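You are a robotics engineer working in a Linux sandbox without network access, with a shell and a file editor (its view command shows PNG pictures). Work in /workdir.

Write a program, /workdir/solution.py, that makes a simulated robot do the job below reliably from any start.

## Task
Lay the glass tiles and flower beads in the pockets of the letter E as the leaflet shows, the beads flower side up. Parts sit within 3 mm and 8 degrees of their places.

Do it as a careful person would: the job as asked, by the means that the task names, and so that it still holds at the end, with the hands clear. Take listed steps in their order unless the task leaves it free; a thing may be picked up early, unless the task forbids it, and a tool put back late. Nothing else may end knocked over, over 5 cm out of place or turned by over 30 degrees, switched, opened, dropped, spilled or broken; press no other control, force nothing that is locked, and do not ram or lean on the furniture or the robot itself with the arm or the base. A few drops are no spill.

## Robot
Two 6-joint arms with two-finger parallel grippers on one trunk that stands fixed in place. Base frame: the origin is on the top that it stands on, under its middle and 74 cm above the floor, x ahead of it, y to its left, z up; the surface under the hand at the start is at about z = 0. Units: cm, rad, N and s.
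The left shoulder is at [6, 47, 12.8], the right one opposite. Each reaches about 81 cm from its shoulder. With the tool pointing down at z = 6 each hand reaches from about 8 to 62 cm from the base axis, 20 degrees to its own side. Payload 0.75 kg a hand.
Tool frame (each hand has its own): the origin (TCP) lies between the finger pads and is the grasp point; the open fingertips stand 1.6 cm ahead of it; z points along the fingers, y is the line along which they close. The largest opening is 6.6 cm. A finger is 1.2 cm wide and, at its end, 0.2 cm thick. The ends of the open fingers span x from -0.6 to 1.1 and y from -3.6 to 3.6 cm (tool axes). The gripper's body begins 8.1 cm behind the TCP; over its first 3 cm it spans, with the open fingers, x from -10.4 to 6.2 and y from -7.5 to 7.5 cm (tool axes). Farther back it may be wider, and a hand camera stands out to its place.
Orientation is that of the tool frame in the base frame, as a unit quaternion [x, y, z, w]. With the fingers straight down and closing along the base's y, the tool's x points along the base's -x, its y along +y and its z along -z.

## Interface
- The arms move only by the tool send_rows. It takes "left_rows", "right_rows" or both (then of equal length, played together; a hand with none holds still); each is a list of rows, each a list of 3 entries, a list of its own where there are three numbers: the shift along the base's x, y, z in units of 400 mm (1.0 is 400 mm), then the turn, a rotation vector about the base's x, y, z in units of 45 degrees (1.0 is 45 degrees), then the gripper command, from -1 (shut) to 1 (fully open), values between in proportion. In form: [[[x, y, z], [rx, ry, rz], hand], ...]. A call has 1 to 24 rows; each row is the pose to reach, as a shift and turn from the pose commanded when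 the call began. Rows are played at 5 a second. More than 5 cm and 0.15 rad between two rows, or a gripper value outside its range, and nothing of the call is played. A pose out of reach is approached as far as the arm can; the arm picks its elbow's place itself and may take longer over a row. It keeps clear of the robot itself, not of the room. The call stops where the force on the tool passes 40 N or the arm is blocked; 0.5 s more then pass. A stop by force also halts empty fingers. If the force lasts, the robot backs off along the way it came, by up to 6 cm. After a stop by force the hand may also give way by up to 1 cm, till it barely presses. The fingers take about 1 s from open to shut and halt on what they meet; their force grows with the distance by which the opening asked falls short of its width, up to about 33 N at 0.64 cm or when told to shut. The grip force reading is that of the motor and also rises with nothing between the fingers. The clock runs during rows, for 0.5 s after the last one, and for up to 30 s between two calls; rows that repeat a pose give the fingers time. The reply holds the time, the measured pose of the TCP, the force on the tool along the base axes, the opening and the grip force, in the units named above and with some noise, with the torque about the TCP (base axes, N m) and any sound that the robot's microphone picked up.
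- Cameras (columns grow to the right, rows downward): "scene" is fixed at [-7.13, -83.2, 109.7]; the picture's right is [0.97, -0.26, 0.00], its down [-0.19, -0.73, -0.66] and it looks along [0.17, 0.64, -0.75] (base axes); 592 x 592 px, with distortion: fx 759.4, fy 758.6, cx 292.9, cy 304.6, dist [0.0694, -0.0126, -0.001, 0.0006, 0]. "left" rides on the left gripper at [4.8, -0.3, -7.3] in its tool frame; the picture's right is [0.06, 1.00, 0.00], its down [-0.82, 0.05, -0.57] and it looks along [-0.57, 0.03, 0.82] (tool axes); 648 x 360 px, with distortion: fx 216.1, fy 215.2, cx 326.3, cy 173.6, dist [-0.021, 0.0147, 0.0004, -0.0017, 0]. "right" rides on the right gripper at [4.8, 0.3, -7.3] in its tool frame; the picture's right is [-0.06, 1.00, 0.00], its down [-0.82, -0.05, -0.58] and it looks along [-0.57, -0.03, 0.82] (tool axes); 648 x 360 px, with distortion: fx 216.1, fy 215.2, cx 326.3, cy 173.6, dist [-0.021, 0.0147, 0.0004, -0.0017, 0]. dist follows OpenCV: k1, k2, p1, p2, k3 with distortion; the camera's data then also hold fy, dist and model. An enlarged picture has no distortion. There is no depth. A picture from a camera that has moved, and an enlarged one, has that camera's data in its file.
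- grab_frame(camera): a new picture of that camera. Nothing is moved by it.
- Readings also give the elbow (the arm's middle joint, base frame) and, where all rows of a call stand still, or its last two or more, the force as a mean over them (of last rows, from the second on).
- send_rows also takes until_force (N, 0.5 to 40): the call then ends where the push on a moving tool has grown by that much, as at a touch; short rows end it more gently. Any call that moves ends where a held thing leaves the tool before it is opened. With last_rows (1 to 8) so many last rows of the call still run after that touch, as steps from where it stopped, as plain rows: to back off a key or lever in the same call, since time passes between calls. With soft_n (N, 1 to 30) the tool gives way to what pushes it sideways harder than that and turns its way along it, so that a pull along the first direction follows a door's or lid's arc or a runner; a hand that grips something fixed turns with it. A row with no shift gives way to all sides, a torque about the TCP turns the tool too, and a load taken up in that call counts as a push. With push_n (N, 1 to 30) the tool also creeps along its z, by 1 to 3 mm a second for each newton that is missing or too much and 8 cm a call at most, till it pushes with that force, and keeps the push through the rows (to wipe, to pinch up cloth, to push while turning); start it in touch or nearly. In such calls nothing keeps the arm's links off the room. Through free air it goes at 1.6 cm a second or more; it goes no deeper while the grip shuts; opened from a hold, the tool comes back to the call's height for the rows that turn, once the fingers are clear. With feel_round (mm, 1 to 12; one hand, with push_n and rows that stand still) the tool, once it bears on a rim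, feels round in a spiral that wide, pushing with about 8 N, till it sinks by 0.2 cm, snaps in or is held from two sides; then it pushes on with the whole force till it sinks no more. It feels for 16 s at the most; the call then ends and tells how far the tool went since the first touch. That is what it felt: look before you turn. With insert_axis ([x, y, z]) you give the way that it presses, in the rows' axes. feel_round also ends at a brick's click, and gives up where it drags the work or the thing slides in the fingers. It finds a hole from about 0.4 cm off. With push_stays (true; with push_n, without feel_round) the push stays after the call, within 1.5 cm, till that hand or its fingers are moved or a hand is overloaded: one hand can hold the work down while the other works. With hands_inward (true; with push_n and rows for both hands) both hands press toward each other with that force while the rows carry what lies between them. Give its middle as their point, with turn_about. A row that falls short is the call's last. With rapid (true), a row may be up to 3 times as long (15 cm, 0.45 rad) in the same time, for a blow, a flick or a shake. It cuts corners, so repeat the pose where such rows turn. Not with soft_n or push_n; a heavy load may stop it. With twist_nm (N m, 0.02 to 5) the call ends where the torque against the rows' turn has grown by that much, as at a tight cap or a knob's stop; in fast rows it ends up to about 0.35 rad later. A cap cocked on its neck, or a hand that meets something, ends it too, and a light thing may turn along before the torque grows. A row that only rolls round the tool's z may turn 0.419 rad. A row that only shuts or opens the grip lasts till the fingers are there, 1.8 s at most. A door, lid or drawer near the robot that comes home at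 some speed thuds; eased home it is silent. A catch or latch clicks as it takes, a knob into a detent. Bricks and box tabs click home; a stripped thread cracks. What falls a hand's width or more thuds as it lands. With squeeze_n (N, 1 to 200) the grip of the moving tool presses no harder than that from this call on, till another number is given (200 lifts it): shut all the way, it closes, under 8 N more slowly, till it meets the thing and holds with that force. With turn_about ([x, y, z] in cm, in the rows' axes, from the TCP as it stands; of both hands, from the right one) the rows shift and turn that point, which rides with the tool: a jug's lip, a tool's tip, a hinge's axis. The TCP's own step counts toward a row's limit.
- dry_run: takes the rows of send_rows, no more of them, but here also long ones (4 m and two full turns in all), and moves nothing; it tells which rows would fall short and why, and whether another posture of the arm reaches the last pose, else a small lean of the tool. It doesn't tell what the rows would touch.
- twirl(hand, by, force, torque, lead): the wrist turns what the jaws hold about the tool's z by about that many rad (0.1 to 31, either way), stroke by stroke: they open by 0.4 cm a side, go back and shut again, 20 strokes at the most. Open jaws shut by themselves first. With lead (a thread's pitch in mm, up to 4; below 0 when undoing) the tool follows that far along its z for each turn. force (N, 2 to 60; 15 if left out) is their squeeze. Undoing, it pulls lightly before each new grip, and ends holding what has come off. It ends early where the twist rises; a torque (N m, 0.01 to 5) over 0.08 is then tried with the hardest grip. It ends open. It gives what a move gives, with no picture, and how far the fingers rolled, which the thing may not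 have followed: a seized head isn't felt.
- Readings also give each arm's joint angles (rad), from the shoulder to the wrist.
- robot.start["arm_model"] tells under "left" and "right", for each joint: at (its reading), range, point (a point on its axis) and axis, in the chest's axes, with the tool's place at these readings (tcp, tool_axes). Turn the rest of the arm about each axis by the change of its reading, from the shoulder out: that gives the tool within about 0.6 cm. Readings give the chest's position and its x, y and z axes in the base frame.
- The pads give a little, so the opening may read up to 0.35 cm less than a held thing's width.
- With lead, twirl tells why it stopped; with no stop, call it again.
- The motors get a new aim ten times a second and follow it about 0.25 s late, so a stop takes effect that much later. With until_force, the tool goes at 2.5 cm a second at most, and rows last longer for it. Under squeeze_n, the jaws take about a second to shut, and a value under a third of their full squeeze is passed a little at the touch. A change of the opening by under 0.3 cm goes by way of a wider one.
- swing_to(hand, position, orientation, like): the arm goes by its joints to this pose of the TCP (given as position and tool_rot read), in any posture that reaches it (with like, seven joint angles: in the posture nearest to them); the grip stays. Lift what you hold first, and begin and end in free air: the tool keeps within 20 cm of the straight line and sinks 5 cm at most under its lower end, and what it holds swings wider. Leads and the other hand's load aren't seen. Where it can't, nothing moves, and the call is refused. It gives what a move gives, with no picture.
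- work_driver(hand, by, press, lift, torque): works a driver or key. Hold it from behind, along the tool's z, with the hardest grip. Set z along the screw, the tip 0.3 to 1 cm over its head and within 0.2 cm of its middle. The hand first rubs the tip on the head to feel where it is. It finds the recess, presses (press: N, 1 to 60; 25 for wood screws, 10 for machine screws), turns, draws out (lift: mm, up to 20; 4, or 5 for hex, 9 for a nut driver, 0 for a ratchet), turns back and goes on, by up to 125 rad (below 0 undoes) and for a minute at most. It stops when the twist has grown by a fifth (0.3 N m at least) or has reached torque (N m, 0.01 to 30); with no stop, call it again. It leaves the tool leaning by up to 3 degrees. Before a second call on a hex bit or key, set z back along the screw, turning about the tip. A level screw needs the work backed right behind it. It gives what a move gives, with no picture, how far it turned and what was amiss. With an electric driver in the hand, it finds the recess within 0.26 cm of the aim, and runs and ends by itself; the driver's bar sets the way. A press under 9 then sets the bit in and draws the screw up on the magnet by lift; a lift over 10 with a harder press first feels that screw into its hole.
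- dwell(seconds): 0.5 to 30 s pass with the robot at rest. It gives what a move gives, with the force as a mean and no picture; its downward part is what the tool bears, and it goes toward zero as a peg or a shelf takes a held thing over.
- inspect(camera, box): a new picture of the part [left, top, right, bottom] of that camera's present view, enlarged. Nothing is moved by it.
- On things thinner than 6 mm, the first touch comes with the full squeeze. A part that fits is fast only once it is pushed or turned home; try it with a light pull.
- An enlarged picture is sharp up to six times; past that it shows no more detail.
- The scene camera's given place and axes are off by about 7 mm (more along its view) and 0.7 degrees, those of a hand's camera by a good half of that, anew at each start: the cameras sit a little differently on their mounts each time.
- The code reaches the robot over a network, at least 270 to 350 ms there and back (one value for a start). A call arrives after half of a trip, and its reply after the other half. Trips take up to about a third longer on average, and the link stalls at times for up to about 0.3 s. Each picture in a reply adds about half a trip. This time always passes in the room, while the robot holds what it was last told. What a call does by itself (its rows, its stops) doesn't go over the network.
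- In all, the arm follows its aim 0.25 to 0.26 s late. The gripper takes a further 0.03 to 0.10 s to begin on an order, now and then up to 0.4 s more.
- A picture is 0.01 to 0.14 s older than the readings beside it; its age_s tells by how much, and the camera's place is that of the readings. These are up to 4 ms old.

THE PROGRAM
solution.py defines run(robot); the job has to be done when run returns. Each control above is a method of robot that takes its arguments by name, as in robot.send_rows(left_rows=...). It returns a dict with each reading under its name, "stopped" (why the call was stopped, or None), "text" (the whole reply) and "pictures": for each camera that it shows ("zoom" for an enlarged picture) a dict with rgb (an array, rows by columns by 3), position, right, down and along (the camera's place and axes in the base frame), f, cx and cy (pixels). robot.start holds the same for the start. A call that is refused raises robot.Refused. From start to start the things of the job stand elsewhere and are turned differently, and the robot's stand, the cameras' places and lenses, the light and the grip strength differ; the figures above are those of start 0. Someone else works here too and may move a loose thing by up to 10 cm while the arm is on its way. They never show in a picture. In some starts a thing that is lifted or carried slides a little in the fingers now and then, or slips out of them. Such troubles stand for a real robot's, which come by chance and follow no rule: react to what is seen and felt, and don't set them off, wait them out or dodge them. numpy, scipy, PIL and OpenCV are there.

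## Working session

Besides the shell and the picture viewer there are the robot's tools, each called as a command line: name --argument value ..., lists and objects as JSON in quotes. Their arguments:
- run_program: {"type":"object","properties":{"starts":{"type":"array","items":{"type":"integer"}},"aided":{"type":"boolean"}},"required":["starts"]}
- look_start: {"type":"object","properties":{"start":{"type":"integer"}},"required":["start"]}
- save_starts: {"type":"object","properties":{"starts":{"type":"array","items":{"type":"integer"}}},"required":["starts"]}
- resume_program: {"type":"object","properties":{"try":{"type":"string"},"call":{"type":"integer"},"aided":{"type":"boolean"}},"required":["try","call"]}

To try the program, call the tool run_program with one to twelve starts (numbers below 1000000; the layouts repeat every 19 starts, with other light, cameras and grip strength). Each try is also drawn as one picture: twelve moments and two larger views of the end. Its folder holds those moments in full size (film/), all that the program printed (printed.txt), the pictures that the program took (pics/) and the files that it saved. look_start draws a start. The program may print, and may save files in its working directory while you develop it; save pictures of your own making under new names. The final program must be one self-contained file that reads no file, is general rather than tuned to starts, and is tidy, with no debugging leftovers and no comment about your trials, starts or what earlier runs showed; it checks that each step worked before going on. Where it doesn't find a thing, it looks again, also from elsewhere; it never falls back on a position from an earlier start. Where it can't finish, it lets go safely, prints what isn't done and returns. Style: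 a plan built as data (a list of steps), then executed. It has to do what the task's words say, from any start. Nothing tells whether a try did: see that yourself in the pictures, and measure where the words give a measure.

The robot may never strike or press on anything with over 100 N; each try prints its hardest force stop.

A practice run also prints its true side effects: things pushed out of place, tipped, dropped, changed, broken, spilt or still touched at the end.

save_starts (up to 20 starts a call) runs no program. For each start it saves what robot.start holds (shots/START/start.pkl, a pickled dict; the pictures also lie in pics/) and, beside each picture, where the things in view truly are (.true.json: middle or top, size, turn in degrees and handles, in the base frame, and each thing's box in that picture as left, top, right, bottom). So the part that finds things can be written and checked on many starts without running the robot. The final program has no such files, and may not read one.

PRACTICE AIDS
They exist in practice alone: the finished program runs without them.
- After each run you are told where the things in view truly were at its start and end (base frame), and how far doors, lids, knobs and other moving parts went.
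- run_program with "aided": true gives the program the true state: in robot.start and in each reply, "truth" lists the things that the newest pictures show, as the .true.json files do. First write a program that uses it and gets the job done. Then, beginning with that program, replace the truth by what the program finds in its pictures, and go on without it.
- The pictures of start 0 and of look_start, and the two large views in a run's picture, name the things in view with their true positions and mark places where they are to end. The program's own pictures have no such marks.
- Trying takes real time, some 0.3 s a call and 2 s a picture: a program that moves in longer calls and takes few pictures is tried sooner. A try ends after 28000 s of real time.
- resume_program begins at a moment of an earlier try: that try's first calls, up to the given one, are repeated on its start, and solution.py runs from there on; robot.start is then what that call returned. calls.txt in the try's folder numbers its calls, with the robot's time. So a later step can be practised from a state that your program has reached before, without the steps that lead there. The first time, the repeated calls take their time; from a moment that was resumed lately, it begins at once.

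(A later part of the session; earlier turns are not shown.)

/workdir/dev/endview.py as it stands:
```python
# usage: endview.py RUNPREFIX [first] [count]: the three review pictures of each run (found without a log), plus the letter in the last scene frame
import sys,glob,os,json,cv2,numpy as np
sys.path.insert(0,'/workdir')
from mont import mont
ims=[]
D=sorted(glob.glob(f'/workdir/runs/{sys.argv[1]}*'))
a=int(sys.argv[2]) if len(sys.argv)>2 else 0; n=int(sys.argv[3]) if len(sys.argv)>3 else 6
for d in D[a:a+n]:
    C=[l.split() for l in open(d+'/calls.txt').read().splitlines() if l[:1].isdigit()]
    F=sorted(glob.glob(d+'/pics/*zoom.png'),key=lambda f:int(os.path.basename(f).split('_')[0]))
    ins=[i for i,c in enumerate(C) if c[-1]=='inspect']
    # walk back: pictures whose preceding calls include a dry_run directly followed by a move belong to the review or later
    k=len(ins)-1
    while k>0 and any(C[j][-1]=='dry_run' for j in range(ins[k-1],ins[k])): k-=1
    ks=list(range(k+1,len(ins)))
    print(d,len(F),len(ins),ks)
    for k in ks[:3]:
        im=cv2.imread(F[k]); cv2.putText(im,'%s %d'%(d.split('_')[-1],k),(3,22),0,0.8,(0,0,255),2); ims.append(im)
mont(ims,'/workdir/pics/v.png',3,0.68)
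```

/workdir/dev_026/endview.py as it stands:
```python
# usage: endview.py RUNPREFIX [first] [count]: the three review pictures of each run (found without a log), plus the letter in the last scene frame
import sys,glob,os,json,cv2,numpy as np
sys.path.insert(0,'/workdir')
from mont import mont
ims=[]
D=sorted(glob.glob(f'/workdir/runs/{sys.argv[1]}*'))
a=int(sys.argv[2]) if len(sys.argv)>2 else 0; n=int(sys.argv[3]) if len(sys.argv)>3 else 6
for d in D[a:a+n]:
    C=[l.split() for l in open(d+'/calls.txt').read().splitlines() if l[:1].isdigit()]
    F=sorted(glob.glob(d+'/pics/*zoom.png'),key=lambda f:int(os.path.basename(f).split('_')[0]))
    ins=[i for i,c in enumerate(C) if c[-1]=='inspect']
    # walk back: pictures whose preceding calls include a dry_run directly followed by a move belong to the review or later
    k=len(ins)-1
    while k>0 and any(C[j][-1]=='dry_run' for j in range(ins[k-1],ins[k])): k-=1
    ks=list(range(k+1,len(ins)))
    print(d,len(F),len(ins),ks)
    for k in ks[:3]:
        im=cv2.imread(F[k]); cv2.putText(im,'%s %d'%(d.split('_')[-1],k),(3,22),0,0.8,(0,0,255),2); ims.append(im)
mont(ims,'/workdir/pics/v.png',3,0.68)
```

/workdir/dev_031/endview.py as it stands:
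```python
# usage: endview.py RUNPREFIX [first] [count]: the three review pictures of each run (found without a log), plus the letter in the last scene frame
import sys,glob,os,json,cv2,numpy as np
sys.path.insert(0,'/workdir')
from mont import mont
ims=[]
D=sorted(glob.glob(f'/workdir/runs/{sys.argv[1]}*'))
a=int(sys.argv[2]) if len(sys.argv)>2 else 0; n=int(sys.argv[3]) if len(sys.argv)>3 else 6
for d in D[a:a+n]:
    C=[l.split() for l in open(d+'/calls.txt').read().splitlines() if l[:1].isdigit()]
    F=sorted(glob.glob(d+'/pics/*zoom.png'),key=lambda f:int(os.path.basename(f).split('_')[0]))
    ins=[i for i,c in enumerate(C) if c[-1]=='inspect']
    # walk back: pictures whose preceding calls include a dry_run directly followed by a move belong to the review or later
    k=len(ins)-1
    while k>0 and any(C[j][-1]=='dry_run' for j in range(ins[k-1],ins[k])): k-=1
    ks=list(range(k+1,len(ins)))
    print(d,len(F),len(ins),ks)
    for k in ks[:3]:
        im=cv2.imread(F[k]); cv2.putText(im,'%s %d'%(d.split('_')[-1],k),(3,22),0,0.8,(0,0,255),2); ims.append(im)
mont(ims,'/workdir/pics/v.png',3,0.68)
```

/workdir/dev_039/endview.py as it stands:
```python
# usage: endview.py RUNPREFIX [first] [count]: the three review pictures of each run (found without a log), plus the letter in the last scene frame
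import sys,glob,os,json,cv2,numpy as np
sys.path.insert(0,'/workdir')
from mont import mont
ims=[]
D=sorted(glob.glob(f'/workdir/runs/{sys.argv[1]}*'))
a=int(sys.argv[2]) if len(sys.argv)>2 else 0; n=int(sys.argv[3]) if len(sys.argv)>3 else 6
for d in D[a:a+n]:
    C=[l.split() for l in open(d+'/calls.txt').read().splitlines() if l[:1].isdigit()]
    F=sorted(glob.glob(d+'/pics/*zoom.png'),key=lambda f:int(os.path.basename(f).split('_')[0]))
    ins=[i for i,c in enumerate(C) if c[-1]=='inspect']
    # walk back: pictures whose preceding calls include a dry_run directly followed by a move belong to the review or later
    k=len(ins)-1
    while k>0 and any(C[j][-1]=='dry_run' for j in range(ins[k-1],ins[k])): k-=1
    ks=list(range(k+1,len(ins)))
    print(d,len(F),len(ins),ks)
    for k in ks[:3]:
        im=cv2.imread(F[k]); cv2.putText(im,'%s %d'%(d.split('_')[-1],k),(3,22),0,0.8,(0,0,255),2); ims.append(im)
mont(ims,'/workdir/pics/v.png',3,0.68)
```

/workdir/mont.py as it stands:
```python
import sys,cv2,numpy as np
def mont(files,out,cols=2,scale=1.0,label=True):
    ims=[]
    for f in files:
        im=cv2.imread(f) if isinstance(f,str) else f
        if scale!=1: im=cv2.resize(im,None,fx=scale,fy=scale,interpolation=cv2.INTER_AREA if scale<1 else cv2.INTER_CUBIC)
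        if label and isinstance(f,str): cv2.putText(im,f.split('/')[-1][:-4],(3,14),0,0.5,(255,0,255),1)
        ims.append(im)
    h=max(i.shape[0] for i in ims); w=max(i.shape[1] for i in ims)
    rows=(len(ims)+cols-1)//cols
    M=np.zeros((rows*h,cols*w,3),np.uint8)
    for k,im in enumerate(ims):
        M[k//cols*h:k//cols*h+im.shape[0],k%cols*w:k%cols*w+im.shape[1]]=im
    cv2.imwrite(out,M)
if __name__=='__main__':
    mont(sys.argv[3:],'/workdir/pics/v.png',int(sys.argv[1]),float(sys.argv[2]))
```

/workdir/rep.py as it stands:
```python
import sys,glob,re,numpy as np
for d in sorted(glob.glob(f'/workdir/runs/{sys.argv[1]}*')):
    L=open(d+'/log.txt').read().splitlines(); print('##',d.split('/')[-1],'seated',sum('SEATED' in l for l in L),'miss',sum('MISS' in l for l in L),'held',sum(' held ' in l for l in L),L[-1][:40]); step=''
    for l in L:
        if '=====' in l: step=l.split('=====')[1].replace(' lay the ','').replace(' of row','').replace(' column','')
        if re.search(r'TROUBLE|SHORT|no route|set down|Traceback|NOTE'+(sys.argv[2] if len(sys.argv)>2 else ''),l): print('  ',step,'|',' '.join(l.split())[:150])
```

run_program --starts '[400000,400001,400002,400003,400004,400005,400006,400007,400008,400009,400010,400011]'

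```text
start 400000: the program ran to its end; ended at 688 s after 531 calls; force stops 0; side effects: none; picture: runs/040_start400000/film.png
truly, at the start (base frame, cm): pocketed ee letter middle [35.7, 0.7, 1.3], turned -87.0 degrees; glass tile middle [11.0, 5.2, 0.6], turned 80.0 degrees; glass tile middle [16.0, 27.9, 0.6], turned 100.0 degrees; glass tile middle [27.8, 19.0, 1.0], turned 73.0 degrees; flower bead middle [30.8, 14.1, 1.0], turned 144.0 degrees; glass tile middle [44.4, 20.2, 0.6], turned -23.0 degrees; glass tile middle [13.7, 15.7, 0.6], turned 84.0 degrees; flower bead middle [36.0, 34.6, 0.6], turned 7.0 degrees; glass tile middle [46.1, 34.0, 0.6], turned -145.0 degrees; glass tile middle [40.9, -18.8, 1.0], turned 174.0 degrees; flower bead middle [21.1, -7.2, 0.6], turned 165.0 degrees; glass tile middle [25.0, -32.9, 0.6], turned 52.0 degrees; glass tile middle [10.8, -14.6, 0.6], turned 65.0 degrees; glass tile middle [28.3, -16.2, 1.0], turned 133.0 degrees; glass tile middle [50.9, -17.6, 0.6], turned -1.0 degrees; glass tile middle [19.8, -19.8, 0.6], turned 77.0 degrees
truly, at the end (base frame, cm): pocketed ee letter middle [35.9, -2.2, 1.3], turned -84.0 degrees; glass tile middle [44.4, 3.2, 2.7], turned 96.0 degrees; glass tile middle [32.4, 2.0, 2.7], turned 96.0 degrees; glass tile middle [26.4, 1.4, 2.7], turned 6.0 degrees; flower bead middle [27.5, -7.6, 2.7], turned 96.0 degrees; glass tile middle [29.5, 1.6, 2.7], turned 6.0 degrees; glass tile middle [38.4, 2.6, 2.7], turned 96.0 degrees; flower bead middle [36.4, -6.6, 2.7], turned -40.0 degrees; glass tile middle [41.5, 2.9, 2.7], turned -83.0 degrees; glass tile middle [45.0, -2.8, 2.7], turned -174.0 degrees; flower bead middle [35.4, 2.2, 2.7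], turned 95.0 degrees; glass tile middle [26.8, -1.6, 2.7], turned 96.0 degrees; glass tile middle [35.7, -0.7, 2.7], turned 96.0 degrees; glass tile middle [27.1, -4.6, 2.7], turned -174.0 degrees; glass tile middle [44.6, 0.2, 2.7], turned 96.0 degrees; glass tile middle [36.1, -3.6, 2.7], turned 96.0 degrees

start 400001: the program ran to its end; ended at 778 s after 621 calls; force stops 0; side effects: none; picture: runs/040_start400001/film.png
truly, at the start (base frame, cm): pocketed ee letter middle [25.0, 10.0, 1.3], turned -90.0 degrees; glass tile middle [18.8, 44.7, 0.6], turned 9.0 degrees; glass tile middle [37.3, 46.1, 0.6], turned 2.0 degrees; glass tile middle [23.9, 43.2, 0.6], turned 54.0 degrees; flower bead middle [10.5, 11.3, 0.6], turned -84.0 degrees; glass tile middle [3.0, 14.4, 0.6], turned 138.0 degrees; glass tile middle [41.2, 23.4, 0.6], turned -163.0 degrees; flower bead middle [29.5, 28.4, 1.0], turned 68.0 degrees; glass tile middle [40.7, -1.5, 0.6], turned -65.0 degrees; glass tile middle [26.7, -10.3, 1.0], turned -168.0 degrees; flower bead middle [6.0, -8.0, 0.6], turned 107.0 degrees; glass tile middle [22.3, -8.5, 1.0], turned -178.0 degrees; glass tile middle [36.0, -6.5, 0.6], turned -24.0 degrees; glass tile middle [19.6, 24.4, 1.0], turned -136.0 degrees; glass tile middle [40.5, 14.7, 0.6], turned 169.0 degrees; glass tile middle [41.6, -17.5, 0.6], turned -149.0 degrees
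truly, at the end (base frame, cm): pocketed ee letter middle [25.4, 10.3, 1.3], turned -89.0 degrees; glass tile middle [16.2, 14.5, 2.7], turned -89.0 degrees; glass tile middle [34.3, 12.0, 2.7], turned -89.0 degrees; glass tile middle [34.3, 15.0, 2.7], turned 92.0 degrees; flower bead middle [16.5, 5.7, 2.7], turned -89.0 degrees; glass tile middle [19.2, 14.7, 2.7], turned -178.0 degrees; glass tile middle [22.3, 14.8, 2.7], turned -89.0 degrees; flower bead middle [25.4, 5.8, 2.7], turned 1.0 degrees; glass tile middle [31.2, 14.9, 2.7], turned 1.0 degrees; glass tile middle [25.4, 8.8, 2.7], turned -179.0 degrees; flower bead middle [25.2, 14.8, 2.7], turned -179.0 degrees; glass tile middle [28.2, 14.9, 2.7], turned -178.0 degrees; glass tile middle [25.3, 11.9, 2.7], turned 1.0 degrees; glass tile middle [34.3, 9.1, 2.7], turned -179.0 degrees; glass tile middle [16.3, 11.6, 2.7], turned -178.0 degrees; glass tile middle [16.5, 8.6, 2.7], turned -89.0 degrees

start 400002: the program ran to its end; ended at 648 s after 505 calls; force stops 0; side effects: none; picture: runs/040_start400002/film.png
truly, at the start (base frame, cm): pocketed ee letter middle [30.0, -10.0, 1.3], turned -90.0 degrees; glass tile middle [25.3, 17.4, 1.0], turned 90.0 degrees; glass tile middle [42.9, -0.1, 0.6], turned 164.0 degrees; glass tile middle [11.7, 20.4, 0.6], turned -136.0 degrees; flower bead middle [11.2, -2.3, 0.6], turned -160.0 degrees; glass tile middle [11.4, -8.5, 0.6], turned -179.0 degrees; glass tile middle [44.1, 24.5, 0.6], turned -37.0 degrees; flower bead middle [32.0, 3.0, 1.0], turned -141.0 degrees; glass tile middle [43.0, 5.5, 0.6], turned 52.0 degrees; glass tile middle [13.2, -15.9, 0.6], turned -173.0 degrees; flower bead middle [34.5, -26.2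, 1.0], turned -171.0 degrees; glass tile middle [27.6, -43.9, 0.6], turned 162.0 degrees; glass tile middle [44.3, -17.8, 0.6], turned -100.0 degrees; glass tile middle [13.3, -27.0, 0.6], turned 36.0 degrees; glass tile middle [8.2, -35.9, 0.6], turned 150.0 degrees; glass tile middle [24.8, -19.2, 0.6], turned 2.0 degrees
truly, at the end (base frame, cm): pocketed ee letter middle [30.0, -9.9, 1.3], turned -91.0 degrees; glass tile middle [21.0, -11.3, 2.7], turned 89.0 degrees; glass tile middle [33.0, -5.4, 2.7], turned 179.0 degrees; glass tile middle [21.1, -5.2, 2.7], turned 180.0 degrees; flower bead middle [38.9, -14.6, 2.7], turned -136.0 degrees; glass tile middle [30.0, -8.4, 2.7], turned 180.0 degrees; glass tile middle [21.0, -8.3, 2.7], turned -91.0 degrees; flower bead middle [29.9, -14.4, 2.7], turned -91.0 degrees; glass tile middle [24.0, -5.2, 2.7], turned 179.0 degrees; glass tile middle [29.9, -11.4, 2.7], turned 179.0 degrees; flower bead middle [30.0, -5.4, 2.7], turned 134.0 degrees; glass tile middle [39.1, -8.5, 2.7], turned -90.0 degrees; glass tile middle [36.0, -5.5, 2.7], turned 179.0 degrees; glass tile middle [39.0, -5.5, 2.7], turned 90.0 degrees; glass tile middle [27.0, -5.3, 2.7], turned 89.0 degrees; glass tile middle [38.9, -11.5, 2.7], turned -1.0 degrees

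start 400003: the program ran to its end; ended at 646 s after 537 calls; force stops 0; side effects: none; picture: runs/040_start400003/film.png
truly, at the start (base frame, cm): pocketed ee letter middle [35.0, 0.0, 1.3], turned -90.0 degrees; glass tile middle [50.7, 21.1, 0.6], turned -110.0 degrees; glass tile middle [17.0, 14.7, 0.6], turned -77.0 degrees; glass tile middle [37.0, 33.7, 0.6], turned 98.0 degrees; flower bead middle [40.3, 16.1, 1.0], turned -45.0 degrees; glass tile middle [45.8, 10.3, 0.6], turned -142.0 degrees; glass tile middle [45.7, -11.7, 0.6], turned 69.0 degrees; flower bead middle [29.0, 19.7, 1.0], turned 144.0 degrees; glass tile middle [34.3, 16.2, 1.0], turned -71.0 degrees; glass tile middle [20.2, 3.9, 0.6], turned -171.0 degrees; flower bead middle [25.5, -9.4, 0.6], turned -81.0 degrees; glass tile middle [16.1, -3.6, 0.6], turned -97.0 degrees; glass tile middle [39.2, -39.3, 0.6], turned -98.0 degrees; glass tile middle [17.0, -19.9, 0.6], turned -23.0 degrees; glass tile middle [38.7, 9.1, 0.6], turned 83.0 degrees; glass tile middle [19.0, -27.4, 0.6], turned -23.0 degrees
truly, at the end (base frame, cm): pocketed ee letter middle [35.6, 0.3, 1.3], turned -91.0 degrees; glass tile middle [44.6, 4.7, 2.7], turned 179.0 degrees; glass tile middle [38.7, 4.7, 2.7], turned -91.0 degrees; glass tile middle [26.7, 4.9, 2.7], turned -1.0 degrees; flower bead middle [26.5, -4.0, 2.7], turned -91.0 degrees; glass tile middle [41.8, 4.6, 2.7], turned -91.0 degrees; glass tile middle [26.6, 1.9, 2.7], turned -1.0 degrees; flower bead middle [35.7, 4.7, 2.7], turned 179.0 degrees; glass tile middle [35.7, 1.8, 2.7], turned -91.0 degrees; glass tile middle [26.7, -1.0, 2.7], turned 179.0 degrees; flower bead middle [35.5, -4.3, 2.7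], turned -91.0 degrees; glass tile middle [32.7, 4.9, 2.7], turned -91.0 degrees; glass tile middle [29.7, 4.9, 2.7], turned -91.0 degrees; glass tile middle [35.7, -1.3, 2.7], turned -1.0 degrees; glass tile middle [44.6, 1.6, 2.7], turned 90.0 degrees; glass tile middle [44.6, -1.3, 2.7], turned -1.0 degrees

start 400004: the program ran to its end; ended at 711 s after 555 calls; force stops 0; side effects: none; picture: runs/040_start400004/film.png
truly, at the start (base frame, cm): pocketed ee letter middle [24.1, -0.9, 1.3], turned -87.0 degrees; glass tile middle [21.2, 40.0, 0.6], turned 65.0 degrees; glass tile middle [2.3, 11.9, 0.6], turned 89.0 degrees; glass tile middle [32.4, 33.6, 0.6], turned -17.0 degrees; flower bead middle [3.8, 19.8, 0.6], turned 24.0 degrees; glass tile middle [34.0, 22.4, 0.6], turned -126.0 degrees; glass tile middle [19.5, 27.0, 1.0], turned 16.0 degrees; glass tile middle [6.4, 7.9, 0.6], turned -165.0 degrees; glass tile middle [4.4, -23.7, 0.6], turned 74.0 degrees; flower bead middle [-4.8, -7.2, 0.6], turned -117.0 degrees; glass tile middle [28.9, -15.1, 0.6], turned -73.0 degrees; glass tile middle [20.7, -34.6, 0.6], turned -130.0 degrees; glass tile middle [12.0, 13.1, 1.0], turned 144.0 degrees; glass tile middle [13.1, -26.6, 1.0], turned 87.0 degrees; glass tile middle [33.2, -21.9, 0.6], turned -9.0 degrees; flower bead middle [31.2, 11.1, 0.6], turned -15.0 degrees
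truly, at the end (base frame, cm): pocketed ee letter middle [24.6, -0.3, 1.3], turned -87.0 degrees; glass tile middle [33.3, 4.7, 2.7], turned 3.0 degrees; glass tile middle [27.3, 4.3, 2.7], turned -177.0 degrees; glass tile middle [15.7, -2.3, 2.7], turned 3.0 degrees; flower bead middle [15.8, -5.2, 2.7], turned 48.0 degrees; glass tile middle [24.5, 1.1, 2.7], turned -87.0 degrees; glass tile middle [33.4, 1.7, 2.7], turned 3.0 degrees; flower bead middle [24.9, -4.8, 2.7], turned -132.0 degrees; glass tile middle [30.3, 4.4, 2.7], turned -177.0 degrees; glass tile middle [15.4, 3.6, 2.7], turned 93.0 degrees; flower bead middle [24.3, 4.1, 2.7], turned -129.0 degrees; glass tile middle [21.3, 4.0, 2.7], turned 3.0 degrees; glass tile middle [18.3, 3.8, 2.7], turned -177.0 degrees; glass tile middle [24.6, -1.8, 2.7], turned -177.0 degrees; glass tile middle [15.5, 0.6, 2.7], turned 93.0 degrees; glass tile middle [33.6, -1.4, 2.7], turned 3.0 degrees

start 400005: the program ran to its end; ended at 799 s after 654 calls; force stops 0; side effects: none; picture: runs/040_start400005/film.png
truly, at the start (base frame, cm): pocketed ee letter middle [30.8, -1.6, 1.3], turned 90.0 degrees; glass tile middle [11.5, -1.2, 0.6], turned -36.0 degrees; glass tile middle [10.3, 5.3, 0.6], turned 129.0 degrees; glass tile middle [9.9, 17.6, 0.6], turned 38.0 degrees; flower bead middle [24.3, 31.7, 0.6], turned -79.0 degrees; glass tile middle [12.8, 35.8, 0.6], turned 148.0 degrees; glass tile middle [9.0, 27.1, 0.6], turned 144.0 degrees; flower bead middle [39.9, 19.6, 0.6], turned -88.0 degrees; glass tile middle [24.5, 36.2, 0.6], turned -118.0 degrees; glass tile middle [13.9, -7.7, 0.6], turned -29.0 degrees; flower bead middle [37.2, -23.0, 0.6], turned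 15.0 degrees; glass tile middle [26.7, 15.5, 1.0], turned -168.0 degrees; glass tile middle [36.5, -34.0, 0.6], turned 39.0 degrees; glass tile middle [21.4, -19.4, 1.0], turned 28.0 degrees; glass tile middle [38.4, 12.0, 0.6], turned 72.0 degrees; glass tile middle [3.3, -25.0, 0.6], turned 143.0 degrees
truly, at the end (base frame, cm): pocketed ee letter middle [31.0, -1.6, 1.3], turned 90.0 degrees; glass tile middle [40.0, 0.0, 2.7], turned 90.0 degrees; glass tile middle [34.0, -6.1, 2.7], turned 91.0 degrees; glass tile middle [22.1, -0.1, 2.7], turned 1.0 degrees; flower bead middle [40.0, 3.1, 2.7], turned -90.0 degrees; glass tile middle [37.1, -5.9, 2.7], turned -89.0 degrees; glass tile middle [22.1, -3.1, 2.7], turned -179.0 degrees; flower bead middle [31.0, 3.0, 2.7], turned -135.0 degrees; glass tile middle [31.1, -3.0, 2.7], turned -180.0 degrees; glass tile middle [40.0, -6.1, 2.7], turned 1.0 degrees; flower bead middle [31.0, -6.1, 2.7], turned -90.0 degrees; glass tile middle [28.1, -6.1, 2.7], turned -179.0 degrees; glass tile middle [25.1, -6.1, 2.7], turned 0.0 degrees; glass tile middle [22.1, -6.1, 2.7], turned 91.0 degrees; glass tile middle [40.0, -3.1, 2.7], turned 1.0 degrees; glass tile middle [31.0, -0.1, 2.7], turned 91.0 degrees

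start 400006: the program ran to its end; ended at 697 s after 566 calls; force stops 0; side effects: none; picture: runs/040_start400006/film.png
truly, at the start (base frame, cm): pocketed ee letter middle [38.2, 11.2, 1.3], turned -90.0 degrees; glass tile middle [51.1, 31.4, 0.6], turned -147.0 degrees; glass tile middle [35.4, 49.2, 0.6], turned 130.0 degrees; glass tile middle [39.3, -4.5, 1.0], turned 64.0 degrees; flower bead middle [26.4, 27.4, 1.0], turned 66.0 degrees; glass tile middle [18.6, 40.2, 0.6], turned 106.0 degrees; glass tile middle [42.7, 36.5, 1.0], turned -5.0 degrees; flower bead middle [18.6, 29.9, 0.6], turned -31.0 degrees; glass tile middle [52.0, 1.1, 0.6], turned 113.0 degrees; glass tile middle [17.7, -6.1, 0.6], turned -151.0 degrees; flower bead middle [12.4, -9.9, 0.6], turned -7.0 degrees; glass tile middle [12.3, 12.5, 0.6], turned -21.0 degrees; glass tile middle [28.1, -5.3, 1.0], turned 60.0 degrees; glass tile middle [25.5, -25.3, 0.6], turned 22.0 degrees; glass tile middle [33.7, -3.1, 1.0], turned -83.0 degrees; glass tile middle [35.1, -23.5, 0.6], turned -56.0 degrees
truly, at the end (base frame, cm): pocketed ee letter middle [39.4, 10.9, 1.3], turned -89.0 degrees; glass tile middle [39.4, 9.4, 2.7], turned 90.0 degrees; glass tile middle [48.4, 12.6, 2.7], turned 0.0 degrees; glass tile middle [48.3, 15.6, 2.7], turned 91.0 degrees; flower bead middle [48.4, 6.4, 2.7], turned -6.0 degrees; glass tile middle [33.3, 15.4, 2.7], turned 90.0 degrees; glass tile middle [36.5, 15.3, 2.7], turned -90.0 degrees; flower bead middle [39.4, 15.4, 2.7], turned 46.0 degrees; glass tile middle [45.4, 15.4, 2.7], turned -180.0 degrees; glass tile middle [48.4, 9.6, 2.7], turned -89.0 degrees; flower bead middle [39.4, 6.4, 2.7],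 turned 0.0 degrees; glass tile middle [30.4, 12.4, 2.7], turned 1.0 degrees; glass tile middle [39.4, 12.5, 2.7], turned 1.0 degrees; glass tile middle [30.4, 9.4, 2.7], turned 90.0 degrees; glass tile middle [42.4, 15.4, 2.7], turned 0.0 degrees; glass tile middle [30.4, 15.3, 2.7], turned -179.0 degrees

start 400007: the program ran to its end; ended at 698 s after 544 calls; force stops 0; side effects: none; picture: runs/040_start400007/film.png
truly, at the start (base frame, cm): pocketed ee letter middle [34.9, 6.2, 1.3], turned 92.0 degrees; glass tile middle [49.9, 27.9, 0.6], turned -94.0 degrees; glass tile middle [7.4, 11.8, 0.6], turned 34.0 degrees; glass tile middle [5.3, 30.1, 0.6], turned -34.0 degrees; flower bead middle [40.0, 40.0, 0.6], turned 62.0 degrees; glass tile middle [11.7, 19.4, 0.6], turned -35.0 degrees; glass tile middle [18.7, 10.9, 0.6], turned 106.0 degrees; flower bead middle [41.6, 24.4, 0.6], turned 133.0 degrees; glass tile middle [43.0, -7.3, 0.6], turned -26.0 degrees; glass tile middle [6.0, -14.5, 0.6], turned -180.0 degrees; flower bead middle [9.1, -25.4, 0.6], turned -110.0 degrees; glass tile middle [41.3, -25.3, 0.6], turned 72.0 degrees; glass tile middle [32.6, -34.5, 0.6], turned 47.0 degrees; glass tile middle [43.9, -12.6, 0.6], turned -72.0 degrees; glass tile middle [17.6, 2.8, 0.6], turned 50.0 degrees; glass tile middle [35.8, -23.3, 1.0], turned -179.0 degrees
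truly, at the end (base frame, cm): pocketed ee letter middle [34.8, 6.6, 1.3], turned 93.0 degrees; glass tile middle [43.7, 8.5, 2.7], turned -88.0 degrees; glass tile middle [43.9, 5.5, 2.7], turned 2.0 degrees; glass tile middle [34.7, 8.1, 2.7], turned 2.0 degrees; flower bead middle [43.5, 11.6, 2.7], turned 2.0 degrees; glass tile middle [41.0, 2.4, 2.7], turned 3.0 degrees; glass tile middle [38.0, 2.2, 2.7], turned 92.0 degrees; flower bead middle [34.6, 11.0, 2.7], turned 47.0 degrees; glass tile middle [34.8, 5.1, 2.7], turned 3.0 degrees; glass tile middle [43.9, 2.5, 2.7], turned -178.0 degrees; flower bead middle [35.0, 2.1, 2.7], turned -178.0 degrees; glass tile middle [32.0, 2.0, 2.7], turned 92.0 degrees; glass tile middle [29.0, 1.8, 2.7], turned 2.0 degrees; glass tile middle [25.8, 7.7, 2.7], turned 3.0 degrees; glass tile middle [25.8, 4.7, 2.7], turned 3.0 degrees; glass tile middle [26.1, 1.7, 2.7], turned -87.0 degrees

start 400008: the program ran to its end; ended at 812 s after 585 calls; force stops 0; side effects: none; picture: runs/040_start400008/film.png
truly, at the start (base frame, cm): pocketed ee letter middle [30.4, -3.8, 1.3], turned -86.0 degrees; glass tile middle [30.0, 19.0, 1.0], turned -179.0 degrees; glass tile middle [43.5, 15.8, 0.6], turned -171.0 degrees; glass tile middle [42.7, 21.0, 0.6], turned 161.0 degrees; flower bead middle [5.6, 17.0, 0.6], turned 39.0 degrees; glass tile middle [8.0, 6.5, 0.6], turned 102.0 degrees; glass tile middle [49.6, 25.5, 0.6], turned 119.0 degrees; flower bead middle [18.5, 29.9, 0.6], turned -85.0 degrees; glass tile middle [43.4, 6.6, 0.6], turned 129.0 degrees; glass tile middle [46.3, -28.0, 0.6], turned 85.0 degrees; flower bead middle [12.2, -21.6, 0.6], turned 153.0 degrees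; glass tile middle [13.2, 3.6, 0.6], turned 52.0 degrees; glass tile middle [45.5, -20.5, 0.6], turned 158.0 degrees; glass tile middle [25.7, 8.5, 1.0], turned 2.0 degrees; glass tile middle [14.6, -7.1, 0.6], turned 78.0 degrees; glass tile middle [20.4, -19.4, 1.0], turned -169.0 degrees
truly, at the end (base frame, cm): pocketed ee letter middle [30.6, -3.7, 1.3], turned -85.0 degrees; glass tile middle [21.2, 0.0, 2.7], turned -176.0 degrees; glass tile middle [27.2, 0.5, 2.7], turned -175.0 degrees; glass tile middle [39.1, 1.6, 2.7], turned 95.0 degrees; flower bead middle [40.0, -7.5, 2.7], turned 50.0 degrees; glass tile middle [30.5, -2.3, 2.7], turned -174.0 degrees; glass tile middle [39.4, -1.4, 2.7], turned 95.0 degrees; flower bead middle [30.1, 0.9, 2.7], turned -40.0 degrees; glass tile middle [36.1, 1.4, 2.7], turned -85.0 degrees; glass tile middle [30.7, -5.2, 2.7], turned -85.0 degrees; flower bead middle [31.0, -8.2, 2.7], turned -175.0 degrees; glass tile middle [33.2, 1.1, 2.7], turned 5.0 degrees; glass tile middle [24.2, 0.2, 2.7], turned 5.0 degrees; glass tile middle [21.8, -5.9, 2.7], turned 6.0 degrees; glass tile middle [21.5, -3.0, 2.7], turned 95.0 degrees; glass tile middle [39.6, -4.5, 2.7], turned -175.0 degrees

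start 400009: the program ran to its end; ended at 1040 s after 788 calls; force stops 0; side effects: none; picture: runs/040_start400009/film.png
truly, at the start (base frame, cm): pocketed ee letter middle [40.6, 0.4, 1.3], turned -81.0 degrees; glass tile middle [23.3, -1.8, 0.6], turned -124.0 degrees; glass tile middle [9.3, 8.6, 0.6], turned 140.0 degrees; flower bead middle [17.7, -1.6, 0.6], turned 78.0 degrees; glass tile middle [30.3, 36.0, 0.6], turned 47.0 degrees; glass tile middle [19.6, 21.7, 0.6], turned -19.0 degrees; flower bead middle [47.5, 27.1, 0.6], turned 114.0 degrees; glass tile middle [15.9, 31.3, 0.6], turned -146.0 degrees; glass tile middle [43.6, -36.7, 0.6], turned 75.0 degrees; flower bead middle [32.0, -12.9, 1.0], turned 147.0 degrees; glass tile middle [46.5, -19.6, 0.6], turned 1.0 degrees; glass tile middle [36.9, -13.4, 1.0], turned -9.0 degrees; glass tile middle [18.6, -17.6, 0.6], turned 115.0 degrees; glass tile middle [16.0, -30.4, 0.6], turned -77.0 degrees; glass tile middle [11.0, -26.2, 0.6], turned -42.0 degrees; flower bead middle [31.4, -31.0, 0.6], turned -95.0 degrees
truly, at the end (base frame, cm): pocketed ee letter middle [42.0, 0.7, 1.3], turned -80.0 degrees; glass tile middle [50.0, 6.7, 2.7], turned -170.0 degrees; glass tile middle [50.5, 3.8, 2.7], turned -171.0 degrees; glass tile middle [32.4, 3.6, 2.7], turned 100.0 degrees; flower bead middle [51.5, -2.2, 2.7], turned 54.0 degrees; glass tile middle [47.1, 6.2, 2.7], turned 100.0 degrees; glass tile middle [44.1, 5.7, 2.7], turned 100.0 degrees; flower bead middle [41.1, 5.2, 2.7], turned 145.0 degrees; glass tile middle [35.3, 4.2, 2.7], turned -80.0 degrees; glass tile middle [33.4, -2.2, 2.7], turned 100.0 degrees; flower bead middle [42.7, -3.8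, 2.7], turned -171.0 degrees; glass tile middle [38.3, 4.7, 2.7], turned 10.0 degrees; glass tile middle [41.7, 2.2, 2.7], turned 10.0 degrees; glass tile middle [51.0, 0.8, 2.7], turned -80.0 degrees; glass tile middle [32.9, 0.8, 2.7], turned 10.0 degrees; glass tile middle [42.2, -0.7, 2.7], turned -80.0 degrees

start 400010: the program ran to its end; ended at 684 s after 548 calls; force stops 0; side effects: none; picture: runs/040_start400010/film.png
truly, at the start (base frame, cm): pocketed ee letter middle [37.6, 8.7, 1.3], turned 91.0 degrees; glass tile middle [32.4, 46.9, 0.6], turned 52.0 degrees; glass tile middle [50.2, 29.2, 0.6], turned 23.0 degrees; glass tile middle [12.7, 34.9, 0.6], turned -74.0 degrees; flower bead middle [7.4, 25.9, 0.6], turned -66.0 degrees; glass tile middle [52.1, 42.8, 0.6], turned -57.0 degrees; glass tile middle [12.5, 15.7, 0.6], turned 109.0 degrees; flower bead middle [48.3, 38.1, 0.6], turned 93.0 degrees; glass tile middle [49.0, 19.9, 0.6], turned -161.0 degrees; glass tile middle [9.8, -11.2, 0.6], turned 103.0 degrees; flower bead middle [22.3, -24.3, 0.6], turned -74.0 degrees; glass tile middle [13.2, 5.2, 0.6], turned -30.0 degrees; glass tile middle [8.1, -0.5, 0.6], turned -65.0 degrees; glass tile middle [32.9, -10.0, 1.0], turned 115.0 degrees; glass tile middle [21.7, 8.7, 0.6], turned 129.0 degrees; glass tile middle [54.2, -10.3, 0.6], turned 85.0 degrees
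truly, at the end (base frame, cm): pocketed ee letter middle [38.5, 8.5, 1.3], turned 89.0 degrees; glass tile middle [47.4, 9.9, 2.7], turned 89.0 degrees; glass tile middle [35.3, 4.1, 2.7], turned 89.0 degrees; glass tile middle [38.5, 10.0, 2.7], turned -1.0 degrees; flower bead middle [47.5, 12.9, 2.7], turned -92.0 degrees; glass tile middle [44.3, 3.9, 2.7], turned -1.0 degrees; glass tile middle [47.4, 6.9, 2.7], turned 88.0 degrees; flower bead middle [38.5, 12.9, 2.7], turned 81.0 degrees; glass tile middle [38.4, 7.0, 2.7], turned 179.0 degrees; glass tile middle [47.4, 3.8, 2.7], turned 89.0 degrees; flower bead middle [38.3, 4.0, 2.7], turned -136.0 degrees; glass tile middle [29.5, 7.2, 2.7], turned -92.0 degrees; glass tile middle [32.4, 4.1, 2.7], turned -91.0 degrees; glass tile middle [29.4, 4.2, 2.7], turned 179.0 degrees; glass tile middle [41.4, 4.0, 2.7], turned 88.0 degrees; glass tile middle [29.6, 10.1, 2.7], turned 89.0 degrees

start 400011: the program ran to its end; ended at 718 s after 562 calls; force stops 0; side effects: none; picture: runs/040_start400011/film.png
truly, at the start (base frame, cm): pocketed ee letter middle [30.7, -1.6, 1.3], turned -93.0 degrees; glass tile middle [15.7, 8.4, 0.6], turned 178.0 degrees; glass tile middle [23.8, 37.2, 0.6], turned 87.0 degrees; glass tile middle [39.7, 16.0, 0.6], turned 177.0 degrees; flower bead middle [23.8, 15.0, 1.0], turned 142.0 degrees; glass tile middle [33.1, 36.2, 0.6], turned -65.0 degrees; glass tile middle [19.3, 26.9, 1.0], turned 122.0 degrees; flower bead middle [38.3, 23.9, 0.6], turned 169.0 degrees; glass tile middle [32.5, 16.7, 1.0], turned -47.0 degrees; glass tile middle [30.5, -15.7, 1.0], turned -20.0 degrees; flower bead middle [15.3, -36.9, 0.6], turned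 -178.0 degrees; glass tile middle [32.7, -37.1, 0.6], turned 66.0 degrees; glass tile middle [11.1, -30.2, 0.6], turned 146.0 degrees; glass tile middle [15.2, 0.4, 0.6], turned -57.0 degrees; glass tile middle [42.1, -30.6, 0.6], turned -96.0 degrees; glass tile middle [4.9, -13.3, 0.6], turned 143.0 degrees
truly, at the end (base frame, cm): pocketed ee letter middle [31.7, -1.9, 1.3], turned -94.0 degrees; glass tile middle [22.6, -2.7, 2.7], turned 175.0 degrees; glass tile middle [34.9, 2.4, 2.7], turned -5.0 degrees; glass tile middle [40.9, 1.9, 2.7], turned 175.0 degrees; flower bead middle [40.2, -7.0, 2.7], turned 130.0 degrees; glass tile middle [37.9, 2.1, 2.7], turned -4.0 degrees; glass tile middle [22.8, 0.4, 2.7], turned 85.0 degrees; flower bead middle [32.0, 2.5, 2.7], turned 175.0 degrees; glass tile middle [31.7, -0.4, 2.7], turned -95.0 degrees; glass tile middle [31.5, -3.4, 2.7], turned -4.0 degrees; flower bead middle [31.2, -6.4, 2.7], turned -140.0 degrees; glass tile middle [29.0, 2.8, 2.7], turned 176.0 degrees; glass tile middle [26.1, 3.0, 2.7], turned 86.0 degrees; glass tile middle [40.5, -4.2, 2.7], turned -5.0 degrees; glass tile middle [40.8, -1.1, 2.7], turned -5.0 degrees; glass tile middle [23.1, 3.3, 2.7], turned 176.0 degrees
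```

```bash
cd /workdir; python3 rep.py 040 | grep -v "no route\|NOTE search\|unconfirmed" | cut -c1-170 | head -100; cat runs/040*/printed.txt;  python3 dev/endview.py 040 0 6 >/dev/null; cp pics/v.png pics/v1.png; python3 dev/endview.py 040 6 6 > /dev/null
```

```text
## 040_start400000 seated 34 miss 80 held 16  687.5 p186 cpu 44.36
    calibrate the left hand | 21.1 p4 TROUBLE the views of the letter do not agree
## 040_start400001 seated 33 miss 86 held 16  778.1 p214 cpu 48.75
## 040_start400002 seated 33 miss 72 held 16  648.3 p174 cpu 42.38
   yellow tile 5, 1 | 318.9 p82 pick right yellow [ 7.64 -35.87 -0.03] [11.81 1.41 0.73 -0.35 -0.56] 4.88 3.70 NOTE offset
## 040_start400003 seated 33 miss 92 held 17  645.6 p193 cpu 42.74
   yellow tile 7, 2 | 360.8 p106 NOTE second descent
## 040_start400004 seated 35 miss 77 held 17  710.7 p192 cpu 48.34
## 040_start400005 seated 34 miss 101 held 18  798.5 p222 cpu 49.63
   white tile 6, 1 | 699.6 p204 pick left white [12.32 35.91 0.09] [12.76 -1.05 0.86 0. -0.66] 0.00 4.50 NOTE askew
   white tile 6, 1 | 706.3 p207 NOTE poor hold
   white tile 6, 1 | 706.3 p207 set down [10. 12. 0.] [35.18 -1.47 0.77 -1.67 -0.58] -0.09
## 040_start400006 seated 33 miss 88 held 17  697.3 p198 cpu 45.36
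   white tile 2, 1 | 559.3 p155 TROUBLE something is in the way of the fingers
   white tile 2, 1 | 576.0 p159 NOTE second descent
## 040_start400007 seated 35 miss 78 held 19  697.5 p187 cpu 44.95
## 040_start400008 seated 34 miss 92 held 22  811.9 p206 cpu 45.97
   red bead 1, 4 | 518.8 p135 TROUBLE the part is not where it was
   white tile 4, 2 | 670.9 p179 NOTE second descent
## 040_start400009 seated 32 miss 120 held 26 1039.5 p270 cpu 62.02
   green tile 1, 3 | 173.0 p45 TROUBLE the part does not go into its pocket
   green tile 1, 3 | 176.0 p45 set down [28. 15. 0.] [39.1 -0.97 0.7 -0.46 0.56] 0.00
   green tile 1, 3 | 210.4 p50 NOTE poor hold
   green tile 1, 3 | 210.4 p50 set down [16. 15. 0.] [63.53 1.41 1.1 0.31 0.75] 0.24
   green tile 1, 3 | 216.8 p52 NOTE poor hold
   green tile 1, 3 | 235.4 p54 TROUBLE the part is not where it was
   green tile 1, 3 | 251.3 p58 NOTE poor hold
   green tile 1, 3 | 251.3 p58 set down [16. 15. 0.] [63.53 1.41 1.24 0.29 0.75] 0.25
   green tile 1, 3 | 255.6 p60 NOTE poor hold
   green tile 1, 3 | 326.4 p84 TROUBLE the part does not go into its pocket
   green tile 1, 3 | 329.3 p84 set down [25. 3. 0.] [53.73 1.21 0.69 0.55 0.56] 0.00
   green tile 1, 3 | 368.6 p90 NOTE poor hold
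   green tile 1, 3 | 368.6 p90 set down [16. 6. 0.] [42.16 -1.35 1.19 -1.6 0.75] 0.23
   green tile 1, 3 | 374.9 p92 NOTE poor hold
## 040_start400010 seated 32 miss 94 held 19  684.3 p200 cpu 44.92
## 040_start400011 seated 34 miss 80 held 16  718.3 p194 cpu 46.78
   red bead 1, 4 | 495.4 p134 TROUBLE the part is not where it was
```

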